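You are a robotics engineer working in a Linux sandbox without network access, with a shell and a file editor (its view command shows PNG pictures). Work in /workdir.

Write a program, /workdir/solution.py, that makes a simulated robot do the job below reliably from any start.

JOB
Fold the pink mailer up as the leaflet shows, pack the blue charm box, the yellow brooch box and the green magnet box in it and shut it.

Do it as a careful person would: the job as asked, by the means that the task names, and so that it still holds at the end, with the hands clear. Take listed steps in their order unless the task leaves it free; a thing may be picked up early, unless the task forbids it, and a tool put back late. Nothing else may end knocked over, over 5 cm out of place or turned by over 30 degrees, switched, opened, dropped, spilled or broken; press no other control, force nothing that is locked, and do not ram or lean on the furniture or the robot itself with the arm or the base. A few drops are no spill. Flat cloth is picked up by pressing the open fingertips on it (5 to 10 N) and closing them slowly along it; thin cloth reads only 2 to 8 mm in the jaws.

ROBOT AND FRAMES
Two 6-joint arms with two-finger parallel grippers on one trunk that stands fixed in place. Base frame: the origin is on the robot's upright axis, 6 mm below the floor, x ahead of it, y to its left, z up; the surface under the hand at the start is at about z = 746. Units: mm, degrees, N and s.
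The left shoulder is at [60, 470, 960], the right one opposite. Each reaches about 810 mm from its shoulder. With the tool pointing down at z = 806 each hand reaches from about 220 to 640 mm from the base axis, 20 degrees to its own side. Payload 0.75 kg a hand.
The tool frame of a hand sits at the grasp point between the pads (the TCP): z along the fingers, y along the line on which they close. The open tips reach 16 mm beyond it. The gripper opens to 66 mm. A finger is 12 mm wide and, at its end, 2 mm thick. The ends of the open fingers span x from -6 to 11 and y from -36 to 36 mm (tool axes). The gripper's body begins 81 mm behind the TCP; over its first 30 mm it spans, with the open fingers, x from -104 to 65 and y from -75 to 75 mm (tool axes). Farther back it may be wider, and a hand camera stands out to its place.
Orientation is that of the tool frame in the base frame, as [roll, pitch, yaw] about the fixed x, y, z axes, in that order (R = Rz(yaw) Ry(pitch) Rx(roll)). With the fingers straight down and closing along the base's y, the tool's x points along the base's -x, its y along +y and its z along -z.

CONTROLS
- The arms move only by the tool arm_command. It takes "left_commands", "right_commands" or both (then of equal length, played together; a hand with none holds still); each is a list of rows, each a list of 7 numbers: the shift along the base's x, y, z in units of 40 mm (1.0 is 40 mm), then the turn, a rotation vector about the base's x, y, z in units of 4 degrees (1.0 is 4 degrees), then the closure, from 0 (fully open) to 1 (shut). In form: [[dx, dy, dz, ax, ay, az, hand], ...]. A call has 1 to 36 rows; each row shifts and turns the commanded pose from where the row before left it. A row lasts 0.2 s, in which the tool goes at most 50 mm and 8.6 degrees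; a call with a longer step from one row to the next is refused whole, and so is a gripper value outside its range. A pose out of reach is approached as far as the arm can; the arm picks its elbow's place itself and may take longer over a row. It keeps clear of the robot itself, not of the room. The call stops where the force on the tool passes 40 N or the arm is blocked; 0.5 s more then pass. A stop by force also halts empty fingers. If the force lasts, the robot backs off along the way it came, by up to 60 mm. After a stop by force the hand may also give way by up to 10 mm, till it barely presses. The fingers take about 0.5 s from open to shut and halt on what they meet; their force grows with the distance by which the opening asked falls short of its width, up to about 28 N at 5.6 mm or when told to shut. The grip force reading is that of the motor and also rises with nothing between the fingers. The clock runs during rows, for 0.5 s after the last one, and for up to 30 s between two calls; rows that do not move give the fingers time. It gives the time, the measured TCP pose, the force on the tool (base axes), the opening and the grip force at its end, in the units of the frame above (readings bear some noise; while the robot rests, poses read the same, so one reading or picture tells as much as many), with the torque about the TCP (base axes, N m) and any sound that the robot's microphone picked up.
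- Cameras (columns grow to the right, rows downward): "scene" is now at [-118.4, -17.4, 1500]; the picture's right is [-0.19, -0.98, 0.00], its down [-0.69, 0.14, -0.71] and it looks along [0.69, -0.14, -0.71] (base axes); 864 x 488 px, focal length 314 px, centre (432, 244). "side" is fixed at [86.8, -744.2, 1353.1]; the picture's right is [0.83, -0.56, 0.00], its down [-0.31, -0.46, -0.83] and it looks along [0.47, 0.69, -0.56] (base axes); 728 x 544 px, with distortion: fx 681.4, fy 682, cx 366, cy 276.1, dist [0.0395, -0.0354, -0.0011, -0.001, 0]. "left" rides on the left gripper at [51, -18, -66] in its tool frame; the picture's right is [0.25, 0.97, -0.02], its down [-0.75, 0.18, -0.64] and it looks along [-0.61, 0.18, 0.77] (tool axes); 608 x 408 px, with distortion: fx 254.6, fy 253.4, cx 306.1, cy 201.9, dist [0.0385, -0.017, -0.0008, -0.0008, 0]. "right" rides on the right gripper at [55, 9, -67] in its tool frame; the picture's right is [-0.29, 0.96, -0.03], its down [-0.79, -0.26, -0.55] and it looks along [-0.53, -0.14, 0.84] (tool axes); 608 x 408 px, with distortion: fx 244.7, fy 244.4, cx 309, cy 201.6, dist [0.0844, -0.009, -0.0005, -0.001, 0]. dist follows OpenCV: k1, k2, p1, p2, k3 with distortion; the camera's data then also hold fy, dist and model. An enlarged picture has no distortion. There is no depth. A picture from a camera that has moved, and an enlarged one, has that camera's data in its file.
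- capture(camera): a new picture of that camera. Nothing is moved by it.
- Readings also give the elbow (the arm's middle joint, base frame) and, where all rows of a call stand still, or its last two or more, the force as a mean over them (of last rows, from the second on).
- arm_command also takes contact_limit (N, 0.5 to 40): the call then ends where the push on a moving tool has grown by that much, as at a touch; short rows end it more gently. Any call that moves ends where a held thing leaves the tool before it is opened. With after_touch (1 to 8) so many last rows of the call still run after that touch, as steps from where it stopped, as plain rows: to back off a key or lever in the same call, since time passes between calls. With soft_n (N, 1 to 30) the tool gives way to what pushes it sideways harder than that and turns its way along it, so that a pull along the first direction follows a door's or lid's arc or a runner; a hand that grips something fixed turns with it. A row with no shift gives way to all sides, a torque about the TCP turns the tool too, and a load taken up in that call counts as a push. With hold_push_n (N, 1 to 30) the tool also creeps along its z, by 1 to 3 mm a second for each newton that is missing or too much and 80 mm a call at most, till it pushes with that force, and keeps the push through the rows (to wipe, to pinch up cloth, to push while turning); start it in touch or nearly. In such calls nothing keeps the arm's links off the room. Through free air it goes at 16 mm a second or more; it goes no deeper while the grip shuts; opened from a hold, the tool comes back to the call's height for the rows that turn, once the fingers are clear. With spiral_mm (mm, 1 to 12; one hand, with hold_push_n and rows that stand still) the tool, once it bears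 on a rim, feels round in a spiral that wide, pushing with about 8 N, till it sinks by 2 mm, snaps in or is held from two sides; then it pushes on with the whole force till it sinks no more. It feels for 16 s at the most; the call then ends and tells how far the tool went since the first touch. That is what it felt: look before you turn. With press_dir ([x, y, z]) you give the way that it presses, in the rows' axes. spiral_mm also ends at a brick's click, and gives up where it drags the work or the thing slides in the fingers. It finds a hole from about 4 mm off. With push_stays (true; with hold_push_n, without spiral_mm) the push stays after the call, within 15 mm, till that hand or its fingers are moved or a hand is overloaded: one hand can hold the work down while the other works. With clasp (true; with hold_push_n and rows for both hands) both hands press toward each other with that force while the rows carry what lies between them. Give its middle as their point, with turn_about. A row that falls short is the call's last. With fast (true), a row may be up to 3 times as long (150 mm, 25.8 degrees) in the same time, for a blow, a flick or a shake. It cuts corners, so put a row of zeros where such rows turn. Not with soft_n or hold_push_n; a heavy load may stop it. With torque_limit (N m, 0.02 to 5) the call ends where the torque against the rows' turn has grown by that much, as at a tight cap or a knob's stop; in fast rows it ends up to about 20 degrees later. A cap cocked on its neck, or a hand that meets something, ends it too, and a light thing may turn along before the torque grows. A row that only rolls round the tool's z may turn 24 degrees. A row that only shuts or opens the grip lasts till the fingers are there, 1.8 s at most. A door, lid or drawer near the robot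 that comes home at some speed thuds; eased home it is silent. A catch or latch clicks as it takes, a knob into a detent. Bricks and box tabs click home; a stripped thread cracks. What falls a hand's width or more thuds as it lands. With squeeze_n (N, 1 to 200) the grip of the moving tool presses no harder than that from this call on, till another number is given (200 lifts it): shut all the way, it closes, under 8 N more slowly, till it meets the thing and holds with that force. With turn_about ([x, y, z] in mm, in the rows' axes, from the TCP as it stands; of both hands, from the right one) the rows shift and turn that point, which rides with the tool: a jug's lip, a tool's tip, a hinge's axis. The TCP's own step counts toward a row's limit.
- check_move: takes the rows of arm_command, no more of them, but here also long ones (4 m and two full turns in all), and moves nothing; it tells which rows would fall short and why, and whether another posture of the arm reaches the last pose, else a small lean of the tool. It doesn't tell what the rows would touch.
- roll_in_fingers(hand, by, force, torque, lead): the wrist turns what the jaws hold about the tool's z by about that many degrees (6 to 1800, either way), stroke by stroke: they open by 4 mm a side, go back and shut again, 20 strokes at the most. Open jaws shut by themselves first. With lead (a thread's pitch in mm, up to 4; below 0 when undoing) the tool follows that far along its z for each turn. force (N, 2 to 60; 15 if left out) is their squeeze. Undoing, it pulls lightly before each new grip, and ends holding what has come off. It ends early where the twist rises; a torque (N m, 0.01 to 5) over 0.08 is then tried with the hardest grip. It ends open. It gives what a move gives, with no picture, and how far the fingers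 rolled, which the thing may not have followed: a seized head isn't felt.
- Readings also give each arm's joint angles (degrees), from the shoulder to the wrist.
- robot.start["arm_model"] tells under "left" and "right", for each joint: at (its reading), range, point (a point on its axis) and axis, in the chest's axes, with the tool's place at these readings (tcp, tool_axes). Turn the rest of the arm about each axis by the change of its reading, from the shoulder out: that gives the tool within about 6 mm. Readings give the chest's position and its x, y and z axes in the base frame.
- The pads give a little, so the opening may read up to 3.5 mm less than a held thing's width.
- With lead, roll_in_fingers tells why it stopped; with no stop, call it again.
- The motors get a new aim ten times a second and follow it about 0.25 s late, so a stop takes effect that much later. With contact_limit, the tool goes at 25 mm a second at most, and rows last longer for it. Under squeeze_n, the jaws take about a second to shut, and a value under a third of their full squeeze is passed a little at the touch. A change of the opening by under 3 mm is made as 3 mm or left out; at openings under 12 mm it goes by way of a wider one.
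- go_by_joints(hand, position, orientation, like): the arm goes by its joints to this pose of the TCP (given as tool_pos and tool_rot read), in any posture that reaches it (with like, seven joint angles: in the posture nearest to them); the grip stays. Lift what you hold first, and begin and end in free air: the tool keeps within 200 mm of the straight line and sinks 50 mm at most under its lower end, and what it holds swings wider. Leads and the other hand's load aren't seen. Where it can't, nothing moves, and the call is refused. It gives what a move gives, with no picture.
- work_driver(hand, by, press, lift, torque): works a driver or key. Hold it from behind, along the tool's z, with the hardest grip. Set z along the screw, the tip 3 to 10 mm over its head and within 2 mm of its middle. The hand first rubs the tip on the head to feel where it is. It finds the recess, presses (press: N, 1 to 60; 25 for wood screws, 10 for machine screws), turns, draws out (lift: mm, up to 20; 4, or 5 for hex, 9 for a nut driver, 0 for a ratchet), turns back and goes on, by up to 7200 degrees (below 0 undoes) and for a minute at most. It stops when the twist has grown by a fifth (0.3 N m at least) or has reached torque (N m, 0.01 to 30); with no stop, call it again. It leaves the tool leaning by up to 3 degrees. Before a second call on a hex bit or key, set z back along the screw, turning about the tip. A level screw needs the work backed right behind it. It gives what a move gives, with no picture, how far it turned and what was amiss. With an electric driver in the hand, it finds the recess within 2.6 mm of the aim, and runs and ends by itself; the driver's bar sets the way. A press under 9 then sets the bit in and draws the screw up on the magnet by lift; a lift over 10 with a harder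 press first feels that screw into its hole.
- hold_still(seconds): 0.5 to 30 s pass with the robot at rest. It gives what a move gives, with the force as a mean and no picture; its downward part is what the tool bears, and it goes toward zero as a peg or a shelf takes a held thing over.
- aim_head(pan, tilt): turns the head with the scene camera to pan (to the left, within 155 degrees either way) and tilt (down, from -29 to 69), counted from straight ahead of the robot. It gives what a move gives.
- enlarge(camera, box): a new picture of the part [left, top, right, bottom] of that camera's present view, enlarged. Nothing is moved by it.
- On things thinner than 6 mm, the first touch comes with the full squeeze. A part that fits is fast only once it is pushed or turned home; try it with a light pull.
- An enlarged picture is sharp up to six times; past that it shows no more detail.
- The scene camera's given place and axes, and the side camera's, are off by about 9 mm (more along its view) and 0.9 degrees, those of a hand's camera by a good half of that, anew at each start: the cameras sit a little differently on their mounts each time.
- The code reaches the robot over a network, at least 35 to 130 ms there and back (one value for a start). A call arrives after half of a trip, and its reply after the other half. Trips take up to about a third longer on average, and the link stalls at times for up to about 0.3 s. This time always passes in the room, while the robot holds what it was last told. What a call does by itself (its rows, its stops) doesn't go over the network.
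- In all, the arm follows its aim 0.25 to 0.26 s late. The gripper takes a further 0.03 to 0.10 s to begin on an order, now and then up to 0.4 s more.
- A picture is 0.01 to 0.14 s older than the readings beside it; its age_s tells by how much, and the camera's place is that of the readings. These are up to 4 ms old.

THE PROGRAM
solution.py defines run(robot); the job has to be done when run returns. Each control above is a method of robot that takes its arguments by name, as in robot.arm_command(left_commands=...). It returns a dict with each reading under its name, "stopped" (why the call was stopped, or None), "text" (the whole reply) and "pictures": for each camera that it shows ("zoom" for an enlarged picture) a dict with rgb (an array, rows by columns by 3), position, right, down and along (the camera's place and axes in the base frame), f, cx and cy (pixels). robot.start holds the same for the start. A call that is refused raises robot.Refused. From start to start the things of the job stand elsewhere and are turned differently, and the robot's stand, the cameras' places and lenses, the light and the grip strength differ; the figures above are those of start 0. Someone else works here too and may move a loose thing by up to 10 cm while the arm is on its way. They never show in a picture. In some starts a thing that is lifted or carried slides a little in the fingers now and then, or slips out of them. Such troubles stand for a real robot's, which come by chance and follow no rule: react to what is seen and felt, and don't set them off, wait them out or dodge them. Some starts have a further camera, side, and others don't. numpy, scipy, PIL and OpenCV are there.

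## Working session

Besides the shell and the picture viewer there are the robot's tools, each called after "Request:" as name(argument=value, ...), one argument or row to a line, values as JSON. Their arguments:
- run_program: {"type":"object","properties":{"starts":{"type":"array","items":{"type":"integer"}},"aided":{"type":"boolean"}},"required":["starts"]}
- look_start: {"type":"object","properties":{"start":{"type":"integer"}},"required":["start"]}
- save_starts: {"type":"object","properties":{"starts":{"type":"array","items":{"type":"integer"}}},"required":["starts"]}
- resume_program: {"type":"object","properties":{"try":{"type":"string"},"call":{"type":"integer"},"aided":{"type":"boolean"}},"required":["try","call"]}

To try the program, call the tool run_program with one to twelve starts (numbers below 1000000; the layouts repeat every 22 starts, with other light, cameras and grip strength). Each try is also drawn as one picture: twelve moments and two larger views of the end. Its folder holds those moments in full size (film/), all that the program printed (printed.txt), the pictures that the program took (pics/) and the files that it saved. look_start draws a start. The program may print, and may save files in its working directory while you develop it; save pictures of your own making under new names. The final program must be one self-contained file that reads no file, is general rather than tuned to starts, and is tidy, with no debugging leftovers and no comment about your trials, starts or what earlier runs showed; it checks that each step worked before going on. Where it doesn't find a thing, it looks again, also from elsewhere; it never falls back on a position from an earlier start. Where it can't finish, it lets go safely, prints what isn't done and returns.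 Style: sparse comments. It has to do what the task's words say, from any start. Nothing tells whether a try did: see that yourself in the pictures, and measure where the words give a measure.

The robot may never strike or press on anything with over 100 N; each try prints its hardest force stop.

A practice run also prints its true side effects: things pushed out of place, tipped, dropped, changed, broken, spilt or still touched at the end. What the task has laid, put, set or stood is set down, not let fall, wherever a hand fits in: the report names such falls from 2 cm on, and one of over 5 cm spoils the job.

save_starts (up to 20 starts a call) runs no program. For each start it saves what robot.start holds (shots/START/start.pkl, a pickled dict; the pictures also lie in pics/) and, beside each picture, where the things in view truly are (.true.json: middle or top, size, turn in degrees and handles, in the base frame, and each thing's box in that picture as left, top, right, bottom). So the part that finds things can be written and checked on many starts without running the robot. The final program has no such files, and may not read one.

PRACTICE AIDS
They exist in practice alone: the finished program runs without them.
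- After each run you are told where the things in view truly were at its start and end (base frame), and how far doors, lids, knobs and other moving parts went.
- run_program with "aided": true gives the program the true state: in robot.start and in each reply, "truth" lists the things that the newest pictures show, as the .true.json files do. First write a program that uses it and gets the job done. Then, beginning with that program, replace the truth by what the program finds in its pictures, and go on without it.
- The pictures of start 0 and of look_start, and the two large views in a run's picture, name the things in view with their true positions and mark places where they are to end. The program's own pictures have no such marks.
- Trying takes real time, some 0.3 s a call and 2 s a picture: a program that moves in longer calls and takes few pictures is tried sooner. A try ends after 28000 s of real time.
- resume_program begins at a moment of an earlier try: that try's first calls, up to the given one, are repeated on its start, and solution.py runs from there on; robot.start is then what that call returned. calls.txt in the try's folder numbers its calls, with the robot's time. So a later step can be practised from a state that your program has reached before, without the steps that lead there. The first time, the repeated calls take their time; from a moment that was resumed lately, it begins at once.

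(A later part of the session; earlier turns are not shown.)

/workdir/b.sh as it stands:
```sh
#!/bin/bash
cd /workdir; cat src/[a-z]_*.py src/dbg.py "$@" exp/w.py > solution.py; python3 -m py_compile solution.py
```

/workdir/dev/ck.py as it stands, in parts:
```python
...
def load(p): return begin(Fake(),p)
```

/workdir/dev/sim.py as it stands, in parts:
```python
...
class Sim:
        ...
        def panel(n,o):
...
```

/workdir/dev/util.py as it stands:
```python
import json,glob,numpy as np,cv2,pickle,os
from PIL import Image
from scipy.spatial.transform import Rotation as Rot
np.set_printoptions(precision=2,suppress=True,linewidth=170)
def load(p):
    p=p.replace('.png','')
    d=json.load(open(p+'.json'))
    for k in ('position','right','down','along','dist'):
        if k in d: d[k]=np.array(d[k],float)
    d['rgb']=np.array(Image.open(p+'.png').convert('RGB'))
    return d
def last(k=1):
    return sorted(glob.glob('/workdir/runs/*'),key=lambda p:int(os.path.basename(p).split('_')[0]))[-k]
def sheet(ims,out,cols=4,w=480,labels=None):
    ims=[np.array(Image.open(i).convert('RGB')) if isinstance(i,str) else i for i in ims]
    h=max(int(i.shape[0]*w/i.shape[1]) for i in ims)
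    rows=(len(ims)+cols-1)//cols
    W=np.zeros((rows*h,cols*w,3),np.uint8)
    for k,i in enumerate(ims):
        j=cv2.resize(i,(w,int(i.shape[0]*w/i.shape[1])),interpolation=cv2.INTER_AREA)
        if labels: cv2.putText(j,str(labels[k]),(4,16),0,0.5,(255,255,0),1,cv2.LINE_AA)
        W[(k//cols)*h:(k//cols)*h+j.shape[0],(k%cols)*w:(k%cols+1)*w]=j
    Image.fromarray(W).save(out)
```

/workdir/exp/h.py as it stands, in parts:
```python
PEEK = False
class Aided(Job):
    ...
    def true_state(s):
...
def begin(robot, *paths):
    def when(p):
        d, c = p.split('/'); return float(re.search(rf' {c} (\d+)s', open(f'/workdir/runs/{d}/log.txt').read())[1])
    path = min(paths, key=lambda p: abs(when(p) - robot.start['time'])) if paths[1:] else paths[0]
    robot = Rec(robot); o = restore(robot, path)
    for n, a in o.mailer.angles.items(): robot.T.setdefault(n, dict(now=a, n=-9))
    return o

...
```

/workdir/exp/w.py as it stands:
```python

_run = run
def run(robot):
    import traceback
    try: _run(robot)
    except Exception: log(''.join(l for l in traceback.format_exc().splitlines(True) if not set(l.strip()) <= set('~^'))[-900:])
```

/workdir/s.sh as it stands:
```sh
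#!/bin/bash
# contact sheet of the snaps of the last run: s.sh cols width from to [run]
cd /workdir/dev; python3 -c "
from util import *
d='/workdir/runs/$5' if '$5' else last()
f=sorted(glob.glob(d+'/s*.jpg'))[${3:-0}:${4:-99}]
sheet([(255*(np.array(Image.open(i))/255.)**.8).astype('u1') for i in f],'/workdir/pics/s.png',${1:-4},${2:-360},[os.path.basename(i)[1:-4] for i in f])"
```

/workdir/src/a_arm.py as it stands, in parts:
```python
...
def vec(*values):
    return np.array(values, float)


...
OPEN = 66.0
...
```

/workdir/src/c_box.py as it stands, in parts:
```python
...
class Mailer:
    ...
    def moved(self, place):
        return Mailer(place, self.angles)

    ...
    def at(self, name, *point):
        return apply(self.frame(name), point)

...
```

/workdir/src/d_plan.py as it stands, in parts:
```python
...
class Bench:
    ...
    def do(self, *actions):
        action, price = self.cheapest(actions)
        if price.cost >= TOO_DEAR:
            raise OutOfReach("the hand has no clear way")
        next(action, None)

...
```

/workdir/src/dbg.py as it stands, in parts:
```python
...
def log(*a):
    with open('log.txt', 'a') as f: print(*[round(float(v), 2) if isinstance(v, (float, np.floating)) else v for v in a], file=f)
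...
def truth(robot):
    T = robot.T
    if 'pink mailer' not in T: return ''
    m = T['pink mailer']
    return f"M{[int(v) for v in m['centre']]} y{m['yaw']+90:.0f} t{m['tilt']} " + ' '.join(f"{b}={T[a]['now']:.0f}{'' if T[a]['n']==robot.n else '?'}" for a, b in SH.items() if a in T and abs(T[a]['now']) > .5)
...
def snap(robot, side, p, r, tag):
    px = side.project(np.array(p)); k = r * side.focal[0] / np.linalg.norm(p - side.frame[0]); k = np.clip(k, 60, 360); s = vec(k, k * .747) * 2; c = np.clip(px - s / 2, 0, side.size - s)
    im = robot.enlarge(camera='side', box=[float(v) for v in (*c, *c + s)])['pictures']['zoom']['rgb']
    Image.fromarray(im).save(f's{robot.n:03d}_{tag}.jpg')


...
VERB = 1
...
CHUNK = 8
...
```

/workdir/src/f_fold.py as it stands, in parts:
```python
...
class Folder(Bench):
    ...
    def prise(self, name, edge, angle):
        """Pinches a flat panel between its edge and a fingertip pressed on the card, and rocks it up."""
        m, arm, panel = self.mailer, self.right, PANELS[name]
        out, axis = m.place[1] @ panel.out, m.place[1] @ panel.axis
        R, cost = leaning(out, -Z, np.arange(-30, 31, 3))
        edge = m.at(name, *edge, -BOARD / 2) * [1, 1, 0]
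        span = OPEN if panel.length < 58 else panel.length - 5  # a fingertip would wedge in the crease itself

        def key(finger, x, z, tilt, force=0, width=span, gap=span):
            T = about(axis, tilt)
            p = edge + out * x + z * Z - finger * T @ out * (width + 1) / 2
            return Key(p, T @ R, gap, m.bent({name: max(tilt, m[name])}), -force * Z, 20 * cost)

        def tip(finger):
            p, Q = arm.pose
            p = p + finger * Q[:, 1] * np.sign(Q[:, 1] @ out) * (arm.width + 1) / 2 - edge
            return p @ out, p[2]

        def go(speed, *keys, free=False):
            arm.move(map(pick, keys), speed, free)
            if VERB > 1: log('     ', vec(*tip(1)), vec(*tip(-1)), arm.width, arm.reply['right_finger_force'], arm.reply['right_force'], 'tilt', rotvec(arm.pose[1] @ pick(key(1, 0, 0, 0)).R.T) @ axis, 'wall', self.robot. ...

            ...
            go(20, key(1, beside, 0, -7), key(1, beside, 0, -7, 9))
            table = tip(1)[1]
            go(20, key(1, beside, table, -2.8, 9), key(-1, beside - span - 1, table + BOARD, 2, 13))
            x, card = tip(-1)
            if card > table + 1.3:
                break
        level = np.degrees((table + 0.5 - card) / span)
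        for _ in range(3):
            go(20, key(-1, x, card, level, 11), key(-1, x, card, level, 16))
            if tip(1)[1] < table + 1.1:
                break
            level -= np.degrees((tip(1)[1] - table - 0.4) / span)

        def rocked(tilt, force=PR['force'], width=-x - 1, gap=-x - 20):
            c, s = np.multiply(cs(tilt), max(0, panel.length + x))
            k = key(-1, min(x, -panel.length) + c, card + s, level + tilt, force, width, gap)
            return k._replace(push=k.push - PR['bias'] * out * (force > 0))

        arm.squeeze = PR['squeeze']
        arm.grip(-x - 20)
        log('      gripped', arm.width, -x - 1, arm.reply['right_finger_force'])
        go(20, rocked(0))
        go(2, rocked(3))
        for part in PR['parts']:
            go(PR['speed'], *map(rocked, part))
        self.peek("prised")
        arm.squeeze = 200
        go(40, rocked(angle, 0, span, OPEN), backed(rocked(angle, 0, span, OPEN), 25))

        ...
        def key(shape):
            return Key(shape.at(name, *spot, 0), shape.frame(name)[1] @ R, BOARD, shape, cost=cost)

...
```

```bash
cd /workdir && cat $(ls -d runs/* | tail -1)/log.txt | grep -v 'plan r\|tilt -7\|65\.[0-9] \|66\.[0-9] '
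```

```text
TRY 9 0 14
      [ 5.7 19.7] [-53.9  27. ] 59.0 0.1 [1.8, 0.2, 4.8] tilt -6.98 wall 0.0
      [ 4.9 -0.1] [-53.5   7. ] 57.8 0.0 [3.0, 0.9, 12.7] tilt -6.91 wall 0.0
      [4.8 4.5] [-54.9   2.4] 58.7 0.0 [-6.9, -4.8, 17.2] tilt 1.98 wall 0.0
      [4.8 0.4] [-54.8   2.6] 58.6 0.1 [-0.5, 0.0, 24.9] tilt -2.09 wall 0.0
      gripped 54.1 53.87 7.3
      [0.1 0.8] [-54.7   2.6] 53.9 6.9 [-4.5, -2.1, 17.8] tilt -1.89 wall 0.5
      [0.2 3.9] [-54.7   3. ] 53.9 7.5 [-6.5, -7.1, 19.4] tilt 0.97 wall 3.1
      [-11.8   8.9] [-53.6   2.7] 41.3 4.2 [5.5, -1.4, 13.0] tilt 8.46 wall -0.0
TRY 9 8 14
      [ 5.6 19.9] [-53.7  27.1] 58.7 0.1 [1.1, 0.3, 4.3] tilt -6.88 wall 0.0
      [4.8 8.2] [-54.4  15.5] 58.7 0.1 [1.1, 2.4, 4.2] tilt -6.96 wall 0.0
      [ 5.3 -0.1] [-53.1   6.7] 57.8 0.1 [2.0, 1.7, 13.6] tilt -6.71 wall 0.0
      [4.9 4.5] [-54.2   2.6] 58.1 0.1 [-8.0, -5.1, 18.8] tilt 1.88 wall 0.0
      [ 5.3 -0.1] [-53.9   2.3] 58.2 0.1 [0.7, 0.6, 24.7] tilt -2.3 wall 0.0
      gripped 53.0 53.16 7.4
      [-6.8  0.6] [-54.4   3. ] 46.7 3.7 [-11.4, -7.6, 2.2] tilt -2.92 wall 0.3
      [-16.9   2.5] [-53.3   2.5] 35.4 2.3 [-5.4, -5.3, 15.3] tilt -0.05 wall -0.0
      [-19.    7.2] [-53.3   2.6] 33.6 0.1 [-10.6, -7.1, 11.4] tilt 7.65 wall -0.0
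TRY 14 0 14
      [5.4 8. ] [-53.   15.1] 57.9 0.1 [1.1, 1.7, 3.9] tilt -6.96 wall -0.0
      [ 5.  -0.2] [-52.6   6.7] 57.0 0.0 [1.5, 0.5, 13.0] tilt -6.81 wall -0.0
      [4.5 4.4] [-53.9   2.5] 57.4 0.0 [-7.0, -4.9, 18.0] tilt 1.89 wall -0.0
      [5.  0.3] [-53.9   2.6] 57.9 0.0 [1.4, 1.8, 21.3] tilt -2.2 wall -0.0
      gripped 40.6 52.86 12.5
      [-6.8  1. ] [-48.4   2.5] 40.6 12.0 [-7.0, -6.1, 19.7] tilt -2.09 wall 0.0
      [-11.    3.1] [-46.7   2.6] 34.7 1.9 [-2.7, -3.5, 14.3] tilt 0.77 wall 0.0
      [-12.1   7.9] [-46.9   2.7] 34.2 0.8 [-3.3, -4.1, 12.4] tilt 8.57 wall 0.0
TRY 14 6 12
      [5.  7.5] [-53.4  14.6] 57.8 0.1 [2.4, 2.3, 4.3] tilt -6.86 wall 0.0
      [ 5.1 -0.4] [-52.3   6.4] 56.8 0.1 [2.1, 3.4, 11.2] tilt -6.71 wall 0.0
      [4.5 4.8] [-53.8   2.6] 57.3 0.0 [-7.7, -4.0, 17.1] tilt 2.19 wall 0.0
      [ 5.1 -0.1] [-53.6   2.5] 57.8 0.1 [4.1, 5.2, 24.1] tilt -2.5 wall 0.0
      gripped 43.0 52.77 13.9
      [-7.7  0.9] [-48.1   2.9] 39.5 11.1 [-14.1, -8.4, 4.3] tilt -2.81 wall 0.5
      [-12.7   2.7] [-47.5   2.7] 33.8 0.1 [-10.2, -4.9, 13.6] tilt 0.05 wall 0.0
      [-13.3   7.4] [-47.4   2.6] 33.4 0.1 [-12.9, -5.3, 11.4] tilt 7.96 wall 0.0
TRY 22 0 14
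      [ 6.2 -0.2] [-51.4   6.6] 57.0 0.0 [1.4, 0.5, 14.7] tilt -6.71 wall -0.0
      [5.4 4.7] [-52.9   2.5] 57.4 0.0 [-7.6, -4.9, 17.9] tilt 2.19 wall 0.0
      [6.1 0.3] [-52.7   2.4] 57.9 0.1 [4.7, 3.5, 23.6] tilt -2.1 wall 0.0
      gripped 37.0 51.93 9.0
      [-7.9  1.1] [-45.8   2.6] 37.0 9.4 [-4.0, -3.6, 19.0] tilt -2.19 wall 0.0
      [-10.4   3.4] [-44.7   2.8] 33.3 0.1 [-1.6, -1.7, 18.2] tilt 0.97 wall 0.0
      [-10.5   7.5] [-44.6   2.5] 33.4 0.6 [-2.9, -2.5, 12.1] tilt 8.46 wall 0.0
TRY 6 8 10
      [5.8 8.1] [-53.4  15. ] 58.6 0.1 [2.6, 2.6, 3.8] tilt -6.65 wall -0.0
      [ 5.8 -0.4] [-53.    6.6] 58.2 0.1 [3.3, 5.4, 22.8] tilt -6.81 wall -0.0
      [5.2 4.4] [-53.6   2.5] 57.8 0.0 [-8.1, -5.8, 20.4] tilt 1.88 wall 0.0
      [5.5 0. ] [-53.7   2.4] 58.2 0.2 [3.4, 4.5, 26.5] tilt -2.31 wall 0.0
      gripped 52.6 52.55 3.6
      [-16.    1.9] [-51.2   4.1] 34.2 3.0 [-10.4, -5.2, -0.4] tilt -3.61 wall 0.1
      [-18.7   2.6] [-53.    3.1] 33.3 0.1 [-5.8, -3.6, 7.3] tilt -0.86 wall -0.0
      [-20.2   6.9] [-54.3   2.7] 33.3 0.1 [-7.0, -4.3, 2.5] tilt 7.05 wall -0.0
```

```bash
cd /workdir && grep -n -i 'stiff\|yield\|fric' dev/sim.py | head -12; python3 - <<'E'
s=open('src/f_fold.py').read()
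s=s.replace("span = OPEN if panel.length < 58 else panel.length - 5 ","span = PR['span'] ")
s=s.replace("        go(20, rocked(0))\n","")
s=s.replace("if VERB > 1: log('     ', vec(*tip(1))","if VERB > 1 and (arm.squeeze < 200 or keys[-1].push[2] < -15): log('     ', vec(*tip(1))")
open('src/f_fold.py','w').write(s)
E
cat > exp/e1.py <<'E'
PR = dict(squeeze=9, speed=50, parts=[[5, 11]], bias=0, force=14, span=58)
def run(robot):
    global CHUNK, VERB, PEEK; VERB = 2; CHUNK = 99
    j = begin(robot, '056_start22/c55', '056_start32/c73', '056_start26/c63')
    slow, fast = dict(speed=2, parts=[[6], [11]]), dict(speed=50, parts=[[5, 11]])
    for sq, f, how, ear in ((9, 14, slow, 0), (14, 14, slow, 0), (14, 14, fast, 0), (20, 18, fast, 0), (9, 14, fast, 1), (14, 14, fast, 1), (20, 18, fast, 1)):
        PR.update(how, squeeze=sq, force=f, span=66 if ear else 58); log('TRY', sq, f, how, ear, j.mailer.place[0])
        j.do(j.prise('front wall', (-116, -102) if ear else (-119.5, -30), 11))
        j.mailer = j.mailer.moved(j.true_state().place)
E
./b.sh exp/h.py exp/e1.py
```

```text
19:                j=f'<joint name="{n}" axis="{f(p.axis*1000)}" stiffness="{K}" damping="{K*.03}" armature="2e-5" solimpfriction=".999 .9999 .001" range="-100 178"/>'
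21:            return f'<body name="{n}" pos="{f(p.origin-o)}">{j}<geom name="{n}" type="mesh" mesh="{m}" density="155" friction="{muc}" contype="1" conaffinity="7"/>'+''.join(panel(c,p.origin) for c in P if P[c].parent==n)+'</body>'
26:            K=G['STIFFNESS']; J=lambda i,ax:f'<joint name="{n}{i}" axis="{ax}" damping="{K[i]*.06}" armature="{K[i]*5e-4}"/><inertial pos="0 0 0" mass=".1" diaginertia="1e-4 1e-4 1e-4"/>'
28:            B=lambda nm,x0,x1,y0,y1,b0,b1:f'<geom name="{n} {nm}" type="box" {ct} friction=".6" pos="{f([(x0+x1)/2,(y0+y1)/2,-(b0+b1)/2])}" size="{f([(x1-x0)/2,(y1-y0)/2,(b1-b0)/2])}"/>'
31:                hand+=f'<body gravcomp="1"><joint name="{n}f{sg}" type="slide" axis="0 {sg} 0" damping="100" armature="1" range="0 .033"/><geom name="{n} finger{sg}" type="mesh" mesh="f{sg}" mass=".03" {ct} friction="{mu}"/></body>'
35:        s.m=m=mujoco.MjModel.from_xml_string(f'<mujoco><option timestep=".002" integrator="implicitfast" cone="elliptic" impratio="5"/><default><geom solref=".005 1" solimp=".98 .998 .0005"/></default><asset>{meshes}</asset><worldbody><geom name="table" type="plane" size="2 2 1" priority="1" friction="{mut}" conaffinity="7"/>{body}</worldbody><equality>{eq}</equality><actuator>{act}</actuator></mujoco>')
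36:        s.d=d=mujoco.MjData(m); s.names=list(P)[1:]; s.jid=np.array([m.joint(n).id for n in s.names]); s.qa=m.jnt_qposadr[s.jid]; s.locked=np.zeros(len(s.qa),bool); s.k0=m.jnt_stiffness[s.jid].copy(); s.da=m.jnt_dofadr[s.jid]; s.dmax=np.array([max(13,abs(angles.get(n,0))*1.7+8) for n in s.names])
51:            m.qpos_spring[s.qa]=np.radians(np.where(s.locked,90,r)); m.jnt_stiffness[s.jid]=kk; m.dof_damping[s.da]=np.maximum(kk*.03,s.k0*.02); m.dof_frictionloss[s.da]=np.where(s.locked,0,np.minimum(kk*.044,s.k0*.012))
```

Request:
resume_program(
  try="056_start22",
  call=55,
  aided=true,
)

```text
start 22: the program ran to its end; ended at 327 s after 88 calls; force stops 0; side effects: mailer right front ear is still touched; mailer left inner is still touched; mailer right side is still touched; picture: runs/060_start22/film.png
truly, at the start (base frame, mm): pink mailer middle [407.0, -212.0, 747.0], turned -87.0 degrees; blue charm box middle [514.0, 93.0, 759.0], turned -51.0 degrees; pink mailer inside top [411.0, -212.0, 749.0], turned -87.0 degrees; yellow brooch box middle [340.0, 71.0, 759.0], turned -22.0 degrees; green magnet box middle [420.0, 90.0, 759.0], turned 131.0 degrees; white order tray middle [423.0, 79.0, 752.0], turned -85.0 degrees; pink mailer left inner wall middle [397.0, -18.0, 747.0], turned to 0.0 degrees (shut 90.0, open 0.0); pink mailer left wall top middle [398.0, -52.0, 747.0], turned to 0.0 degrees (shut 90.0, open 0.0); pink mailer left outer wall middle [400.0, -87.0, 747.0], turned to -0.0 degrees (shut 90.0, open 0.0); pink mailer front wall middle [320.0, -217.0, 747.0], turned to 0.0 degrees (shut 90.0, open 0.0); pink mailer left front ear middle [314.0, -102.0, 747.0], turned to -0.0 degrees (shut 90.0,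 open 0.0); apple doll arm middle [542.0, 261.0, 767.0], turned -87.0 degrees; pink mailer left back ear middle [487.0, -92.0, 747.0], turned to 0.0 degrees (shut 90.0, open 0.0); pink mailer right front ear middle [327.0, -332.0, 747.0], turned to -0.0 degrees (shut 90.0, open 0.0); pink mailer back wall middle [495.0, -207.0, 747.0], turned to -0.0 degrees (shut 90.0, open 0.0); pink mailer right outer wall middle [414.0, -337.0, 747.0], turned to -0.0 degrees (shut 90.0, open 0.0)
truly, at the end (base frame, mm): pink mailer middle [400.0, -214.0, 760.0], turned -89.0 degrees; blue charm box middle [514.0, 93.0, 759.0], turned -51.0 degrees; pink mailer inside top [404.0, -214.0, 762.0], turned -89.0 degrees; yellow brooch box middle [340.0, 71.0, 759.0], turned -22.0 degrees; green magnet box middle [420.0, 90.0, 759.0], turned 131.0 degrees; pink mailer left inner wall middle [396.0, -20.0, 747.0], turned to 2.2 degrees (shut 90.0, open 0.0); pink mailer right front ear middle [316.0, -330.0, 773.0], turned to -3.6 degrees (shut 90.0, open 0.0); pink mailer left wall top middle [397.0, -55.0, 747.0], turned to 2.0 degrees (shut 90.0, open 0.0); pink mailer left outer wall middle [397.0, -89.0, 750.0], turned to 0.8 degrees (shut 90.0, open 0.0); pink mailer right outer wall middle [403.0, -338.0, 769.0], turned to -5.2 degrees (shut 90.0, open 0.0); pink mailer front wall middle [313.0, -216.0, 764.0], turned to 6.7 degrees (shut 90.0, open 0.0); white order tray middle [423.0, 79.0, 752.0], turned -85.0 degrees; pink mailer right wall top middle [404.0, -373.0, 769.0], turned to 0.2 degrees (shut 90.0, open 0.0); pink mailer left front ear middle [311.0, -101.0, 754.0], turned to 0.6 degrees (shut 90.0, open 0.0); pink mailer left back ear middle [484.0, -97.0,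 750.0], turned to 0.7 degrees (shut 90.0, open 0.0); pink mailer right inner wall middle [405.0, -408.0, 769.0], turned to 0.1 degrees (shut 90.0, open 0.0)
truly, parts that move: pink mailer left inner wall turns from 90 (shut) to 0 (open) degrees: 0 at the start, 0 to 5.6 on the way, 2.2 at the end; pink mailer left wall top turns from 90 (shut) to 0 (open) degrees: 0 at the start, -0.5 to 5 on the way, 2 at the end; pink mailer left outer wall turns from 90 (shut) to 0 (open) degrees: -0 at the start, -0 to 2.7 on the way, 0.8 at the end; pink mailer front wall turns from 90 (shut) to 0 (open) degrees: 0 at the start, 0 to 11.8 on the way, 6.7 at the end; pink mailer left front ear turns from 90 (shut) to 0 (open) degrees: -0 at the start, -0 to 0.6 on the way, 0.6 at the end; pink mailer left back ear turns from 90 (shut) to 0 (open) degrees: 0 at the start, 0 to 0.7 on the way, 0.7 at the end; pink mailer right front ear turns from 90 (shut) to 0 (open) degrees: -0 at the start, -6 to 3 on the way, -3.6 at the end; pink mailer back wall turns from 90 (shut) to 0 (open) degrees: -0 at the start, -0 to -0 on the way, 0 at the end
```

```bash
cd /workdir && cat $(ls -d runs/* | tail -1)/log.txt | grep -v 'plan r'
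```

```text
TRY 9 14 {'speed': 2, 'parts': [[6], [11]]} 0 [ 410.3 -224.7    0. ]
      [5.2 0.7] [-54.4   2.6] 58.6 0.1 [1.2, 0.8, 27.9] tilt -1.78 wall 0.0
      gripped 53.6 53.53 7.3
      [-12.1   2.9] [-53.1   2.5] 40.0 2.9 [2.5, -1.4, 11.5] tilt 0.57 wall 0.0
      [-14.8   4.7] [-51.4   2.6] 35.7 2.9 [1.9, -3.3, 10.6] tilt 3.31 wall 0.0
      [-13.5   8.2] [-48.8   2.8] 34.7 0.5 [-1.4, -3.6, 12.7] tilt 8.67 wall 0.0
TRY 14 14 {'speed': 2, 'parts': [[6], [11]]} 0 [ 410.8 -224.7    0. ]
      [6.3 0.2] [-52.5   2.3] 57.9 0.7 [3.1, 3.3, 25.3] tilt -2.07 wall 0.0
      gripped 50.2 51.86 12.4
      [-0.9  3.6] [-50.8   2.9] 49.0 14.4 [-5.5, -5.0, 18.0] tilt 0.79 wall 1.0
      [-1.   6.5] [-50.9   3.3] 49.0 13.9 [-6.1, -5.3, 18.1] tilt 3.74 wall 3.8
      [-12.4   7.8] [-46.9   2.8] 33.9 1.8 [-1.0, -2.4, 11.5] tilt 8.3 wall 0.0
TRY 14 14 {'speed': 50, 'parts': [[5, 11]]} 0 [ 410.8 -224.7    0. ]
      [ 6.6 -0.4] [-52.2   2.4] 57.9 0.1 [4.4, 2.4, 24.7] tilt -2.69 wall 0.0
      gripped 49.9 51.46 14.6
      [-0.8  2.9] [-50.9   2.5] 49.1 14.3 [-6.4, -5.6, 21.2] tilt 0.38 wall 0.6
      [-1.9 11.5] [-51.2   4.3] 48.8 13.3 [-8.0, -5.2, 18.5] tilt 8.3 wall 8.4
TRY 20 18 {'speed': 50, 'parts': [[5, 11]]} 0 [ 410.8 -224.7    0. ]
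      [6.6 0.3] [-52.8   2.4] 58.4 0.0 [3.4, 4.2, 27.6] tilt -2.07 wall 0.0
      gripped 49.3 51.88 18.7
      [-8.8  3. ] [-42.9   2.5] 33.1 0.0 [-6.2, -5.0, 23.7] tilt 0.79 wall 0.0
      [-9.5  7.7] [-42.7   2.5] 32.6 0.1 [-6.4, -4.9, 17.7] tilt 8.9 wall 0.0
TRY 9 14 {'speed': 50, 'parts': [[5, 11]]} 1 [ 410.8 -223.7    0. ]
      [ 5.4 -0.1] [-61.5   2.3] 65.9 0.0 [2.4, 0.8, 27.0] tilt -2.07 wall 0.0
      gripped 58.4 60.67 6.9
      [-1.2  3.8] [-60.3   2.6] 58.1 7.5 [-5.6, -3.2, 22.0] tilt 1.17 wall 3.7
      [-2.  11.9] [-60.2   2.6] 57.9 7.5 [-9.6, -4.7, 19.8] tilt 9.04 wall 11.3
TRY 14 14 {'speed': 50, 'parts': [[5, 11]]} 1 [ 411.8 -223.7    0. ]
      [10.8 -0.5] [-56.1   0.1] 65.9 0.1 [11.5, 4.3, 26.6] tilt -0.48 wall 0.4
      gripped 56.2 55.0 12.3
      [8. 3.] [-48.7  -0.5] 55.8 13.6 [-15.5, -1.9, 23.1] tilt 3.56 wall 3.4
      [ 6.9 11.1] [-48.6  -0.2] 55.7 13.9 [-16.7, -4.9, 23.8] tilt 11.51 wall 11.2
TRY 20 18 {'speed': 50, 'parts': [[5, 11]]} 1 [ 407.8 -224.7    0. ]
      [11.4 -0.6] [-55.5  -0.3] 65.9 0.3 [7.9, 0.4, 26.7] tilt -0.27 wall 0.4
      gripped 56.0 54.4 18.8
      [8.4 3.4] [-48.3  -0.5] 55.8 18.9 [-16.7, -7.7, 31.6] tilt 3.89 wall 3.9
      [ 7.1 11.5] [-48.3  -0.2] 55.7 18.4 [-17.9, -7.1, 28.6] tilt 11.94 wall 11.8
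```

```bash
cd /workdir && grep -n 'K=' dev/sim.py | head -3 | cut -c1-250; python3 - <<'E'
import json,glob
for f in glob.glob('shots/0/pics/*scene.true.json'):
    d=json.load(open(f))
    d=d if isinstance(d,list) else d.get('things',d)
    for t in d:
        if 'mailer' in t['name'] and 'right' not in t['name']: print({k:v for k,v in t.items() if k in('name','size','centre','point','hinge','axis_point')})
    print(d[-1])
E
ls runs/057_start22 runs/056_start22 | head -60 | tr '\n' ' '
```

```text
18:                L=np.ptp(ol[np.abs(ol@p.out)<.1]@p.axis); K=.045e-3*57.3*L*k
26:            K=G['STIFFNESS']; J=lambda i,ax:f'<joint name="{n}{i}" axis="{ax}" damping="{K[i]*.06}" armature="{K[i]*5e-4}"/><inertial pos="0 0 0" mass=".1" diaginertia="1e-4 1e-4 1e-4"/>'
{'name': 'pink mailer', 'centre': [407.0, -212.0, 747.0], 'size': [186.0, 113.0, 3.0]}
{'name': 'pink mailer inside', 'size': [142.0, 86.0]}
{'name': 'pink mailer left inner wall', 'centre': [397.0, -18.0, 747.0]}
{'name': 'pink mailer left wall top', 'centre': [398.0, -52.0, 747.0]}
{'name': 'pink mailer left outer wall', 'centre': [400.0, -87.0, 747.0]}
{'name': 'pink mailer left front ear', 'centre': [314.0, -102.0, 747.0]}
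{'name': 'pink mailer front wall', 'centre': [320.0, -217.0, 747.0]}
{'name': 'pink mailer left back ear', 'centre': [487.0, -92.0, 747.0]}
{'name': 'pink mailer back wall', 'centre': [495.0, -207.0, 747.0]}
{'name': 'pink mailer back wall', 'centre': [495.0, -207.0, 747.0], 'moves': 'turns', 'axis': [0.06, -1.0, 0.0], 'pivot': [464.0, -209.0, 747.0], 'now': -0.0, 'shut_open': [90.0, 0.0], 'box': [424, 255, 486, 281]}
runs/056_start22: b008.pkl c29.pkl c50.pkl c55.pkl c68.pkl c81.pkl c94.pkl calls.txt film film.png log.txt m007.png pics printed.txt solution.py v029.pkl v050.pkl v055.pkl v068.pkl v081.pkl v094.pkl  runs/057_start22: calls.txt film film.png log.txt pics printed.txt s004_p.jpg s006_p.jpg s008_p.jpg s010_p.jpg s012_p.jpg s014_p.jpg solution.py 
```

```bash
cd /workdir && python3 - <<'E'
s=open('src/f_fold.py').read()
s=s.replace("go(20, key(-1, x, card, level, 11), key(-1, x, card, level, 16))","go(20, key(-1, x, card, level, PR['force'] - 4), key(-1, x, card, level, PR['force']))")
s=s.replace("(arm.squeeze < 200 or keys[-1].push[2] < -15)","(arm.squeeze < 200 or keys[-1].push[2] == -PR['force'])")
s=s.replace("'wall', self.robot.T.get(name, {}).get('now'))","'wall', self.robot.T.get(name, {}).get('now'), self.robot.T.get('right wall top', {}).get('now'))")
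open('src/f_fold.py','w').write(s)
E
cat > exp/e1.py <<'E'
PR = dict(squeeze=9, speed=50, parts=[[5, 11]], bias=0, force=14, span=58)
def run(robot):
    global CHUNK, VERB, PEEK; VERB = 2; CHUNK = 99
    j = begin(robot, '056_start22/c55', '056_start32/c73', '056_start26/c63')
    snap(j.robot, j.side, j.mailer.at('bottom', 0, -165, 0), 40, 'crease')
    for span in (56, 59, 61, 66, 64.5, 63):
        PR.update(squeeze=10, force=12, span=span); log('TRY', span, truth(j.robot))
        j.do(j.prise('right inner wall', (0, -224.3), 11))
    log(truth(j.robot))
E
./b.sh exp/h.py exp/e1.py
```

```text
(no output)
```

Request:
resume_program(
  try="056_start22",
  call=55,
  aided=true,
)

```text
start 22: the program ran to its end; ended at 269 s after 61 calls; force stops 0; side effects: mailer left inner is still touched; picture: runs/061_start22/film.png
truly, at the start (base frame, mm): pink mailer middle [407.0, -212.0, 747.0], turned -87.0 degrees; blue charm box middle [514.0, 93.0, 759.0], turned -51.0 degrees; pink mailer inside top [411.0, -212.0, 749.0], turned -87.0 degrees; yellow brooch box middle [340.0, 71.0, 759.0], turned -22.0 degrees; green magnet box middle [420.0, 90.0, 759.0], turned 131.0 degrees; white order tray middle [423.0, 79.0, 752.0], turned -85.0 degrees; pink mailer left inner wall middle [397.0, -18.0, 747.0], turned to 0.0 degrees (shut 90.0, open 0.0); pink mailer left wall top middle [398.0, -52.0, 747.0], turned to 0.0 degrees (shut 90.0, open 0.0); pink mailer left outer wall middle [400.0, -87.0, 747.0], turned to -0.0 degrees (shut 90.0, open 0.0); pink mailer front wall middle [320.0, -217.0, 747.0], turned to 0.0 degrees (shut 90.0, open 0.0); pink mailer left front ear middle [314.0, -102.0, 747.0], turned to -0.0 degrees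 (shut 90.0, open 0.0); apple doll arm middle [542.0, 261.0, 767.0], turned -87.0 degrees; pink mailer left back ear middle [487.0, -92.0, 747.0], turned to 0.0 degrees (shut 90.0, open 0.0); pink mailer right front ear middle [327.0, -332.0, 747.0], turned to -0.0 degrees (shut 90.0, open 0.0); pink mailer back wall middle [495.0, -207.0, 747.0], turned to -0.0 degrees (shut 90.0, open 0.0); pink mailer right outer wall middle [414.0, -337.0, 747.0], turned to -0.0 degrees (shut 90.0, open 0.0)
truly, at the end (base frame, mm): pink mailer middle [408.0, -212.0, 747.0], turned -87.0 degrees; pink mailer inside top [412.0, -211.0, 749.0], turned -87.0 degrees; yellow brooch box middle [340.0, 71.0, 759.0], turned -22.0 degrees; green magnet box middle [420.0, 90.0, 759.0], turned 131.0 degrees; pink mailer left inner wall middle [396.0, -18.0, 747.0], turned to 0.5 degrees (shut 90.0, open 0.0); pink mailer left wall top middle [398.0, -52.0, 747.0], turned to -0.4 degrees (shut 90.0, open 0.0); pink mailer right inner wall middle [419.0, -405.0, 747.0], turned to -0.6 degrees (shut 90.0, open 0.0); pink mailer right wall top middle [417.0, -371.0, 747.0], turned to 0.4 degrees (shut 90.0, open 0.0); pink mailer left outer wall middle [400.0, -87.0, 747.0], turned to -0.0 degrees (shut 90.0, open 0.0); pink mailer right outer wall middle [415.0, -336.0, 747.0], turned to 0.0 degrees (shut 90.0, open 0.0); white order tray middle [423.0, 79.0, 752.0], turned -85.0 degrees; pink mailer left front ear middle [315.0, -102.0, 747.0], turned to 0.0 degrees (shut 90.0, open 0.0); pink mailer left back ear middle [488.0, -92.0, 747.0], turned to 0.0 degrees (shut 90.0, open 0.0); pink mailer right back ear middle [501.0, -321.0, 747.0], turned to 0.0 degrees (shut 90.0, open 0.0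); pink mailer right front ear middle [328.0, -331.0, 747.0], turned to 0.0 degrees (shut 90.0, open 0.0); pink mailer left lid wing middle [576.0, -97.0, 747.0], turned to 0.0 degrees (shut 90.0, open 0.0)
truly, parts that move: pink mailer left inner wall turns from 90 (shut) to 0 (open) degrees: 0 at the start, 0 to 0.5 on the way, 0.5 at the end; pink mailer left wall top turns from 90 (shut) to 0 (open) degrees: 0 at the start, -0.4 to 0 on the way, -0.4 at the end; pink mailer left outer wall turns from 90 (shut) to 0 (open) degrees: -0 at the start, -0 to -0 on the way, -0 at the end; pink mailer front wall turns from 90 (shut) to 0 (open) degrees: 0 at the start, 0 to 0 on the way, 0 at the end; pink mailer left front ear turns from 90 (shut) to 0 (open) degrees: -0 at the start, -0 to -0 on the way, 0 at the end; pink mailer left back ear turns from 90 (shut) to 0 (open) degrees: 0 at the start, 0 to 0 on the way, 0 at the end; pink mailer right front ear turns from 90 (shut) to 0 (open) degrees: -0 at the start, -0 to -0 on the way, 0 at the end; pink mailer back wall turns from 90 (shut) to 0 (open) degrees: -0 at the start, -0 to -0 on the way, -0 at the end
```

```bash
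cd /workdir && cat $(ls -d runs/* | tail -1)/log.txt | grep -v 'plan r'; ./s.sh 1 700
```

```text
TRY 56 M[407, -212, 747] y3 t0 tuck=1? Rfe=2? Rbe=-1? Rw=1?
      [3.7 0.1] [-53.2   2.2] 56.0 0.0 [1.3, -0.8, 20.4] tilt -2.17 wall 0.3 -0.2
      gripped 52.2 52.49 9.2
      [-0.1  3.4] [-52.3   2.9] 51.2 8.7 [-4.4, -2.1, 5.5] tilt 0.62 wall 3.3 -0.2
      [-1.  11.5] [-52.7   3.8] 51.2 8.4 [-8.1, -4.2, 21.5] tilt 8.47 wall 10.9 -0.0
TRY 59 M[407, -212, 747] y3 t0 tuck=1? Rw=1?
      [ 4.9 -0.7] [-57.9   2. ] 61.8 0.0 [1.1, -0.4, 19.7] tilt -2.46 wall 0.3 -0.3
      gripped 56.6 55.61 8.5
      [-0.2  3.1] [-57.7   2.5] 56.5 8.6 [-6.7, -3.1, 6.2] tilt 0.53 wall 3.5 -0.2
      [-1.1 11.6] [-57.8   3. ] 56.3 8.6 [-10.6, -3.1, 19.9] tilt 8.58 wall 11.1 0.0
TRY 61 M[408, -212, 747] y3 t0 tuck=1? Rt=1 Rw=1?
      [ 2.9 -0.5] [-60.7   2.4] 62.7 0.0 [3.9, 0.3, 21.4] tilt -2.57 wall 0.4 -0.3
      gripped 59.4 58.14 8.8
      [0.  2.9] [-60.4   2.5] 59.4 8.4 [-3.0, -1.2, 9.8] tilt 0.43 wall 3.5 -0.3
      [-1.1 11.5] [-60.4   2.5] 59.0 9.4 [-9.1, -5.3, 18.6] tilt 8.68 wall 11.4 0.0
TRY 66 M[408, -212, 747] y3 t0 tuck=1? Rw=1?
      [ 3.6 -0.4] [-62.7   2.1] 65.4 0.0 [1.2, -0.5, 18.2] tilt -2.14 wall 0.0 0.0
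      gripped 61.8 61.63 8.8
      [-0.3  2.9] [-62.7   2.2] 61.4 8.5 [-5.6, -3.6, 15.3] tilt 0.66 wall 3.1 -0.0
      [-1.5 12.1] [-62.8   2.5] 61.1 9.2 [-10.4, -4.1, 20.5] tilt 8.9 wall 11.3 0.3
TRY 64.5 M[408, -212, 747] y3 t0 tuck=1? Rw=1?
      [ 5.2 -0.1] [-61.6   2.3] 65.8 0.1 [2.5, -1.1, 21.0] tilt -2.05 wall 0.3 -0.2
      gripped 60.3 60.34 8.5
      [-0.3  3.3] [-60.7   2.4] 59.4 9.4 [-5.8, -2.9, 15.9] tilt 0.85 wall 3.5 -0.3
      [-1.2 11.7] [-60.5   2.5] 59.0 8.7 [-10.0, -5.6, 20.1] tilt 8.8 wall 11.2 -0.0
TRY 63 M[408, -212, 747] y3 t0 tuck=1? Rw=1?
      [5.3 0.1] [-61.5   2.4] 65.8 0.0 [3.5, -0.7, 18.1] tilt -1.94 wall 0.4 -0.3
      gripped 60.3 59.7 9.2
      [-0.3  3.5] [-61.5   2.4] 60.2 8.5 [-6.6, -2.7, 11.7] tilt 1.06 wall 3.5 -0.2
      [-1.1 11.6] [-61.2   2.4] 59.8 8.3 [-10.6, -3.1, 19.8] tilt 8.7 wall 10.9 0.1
M[408, -212, 747] y3 t0 tuck=1? Ri=-1 Rw=1?
```

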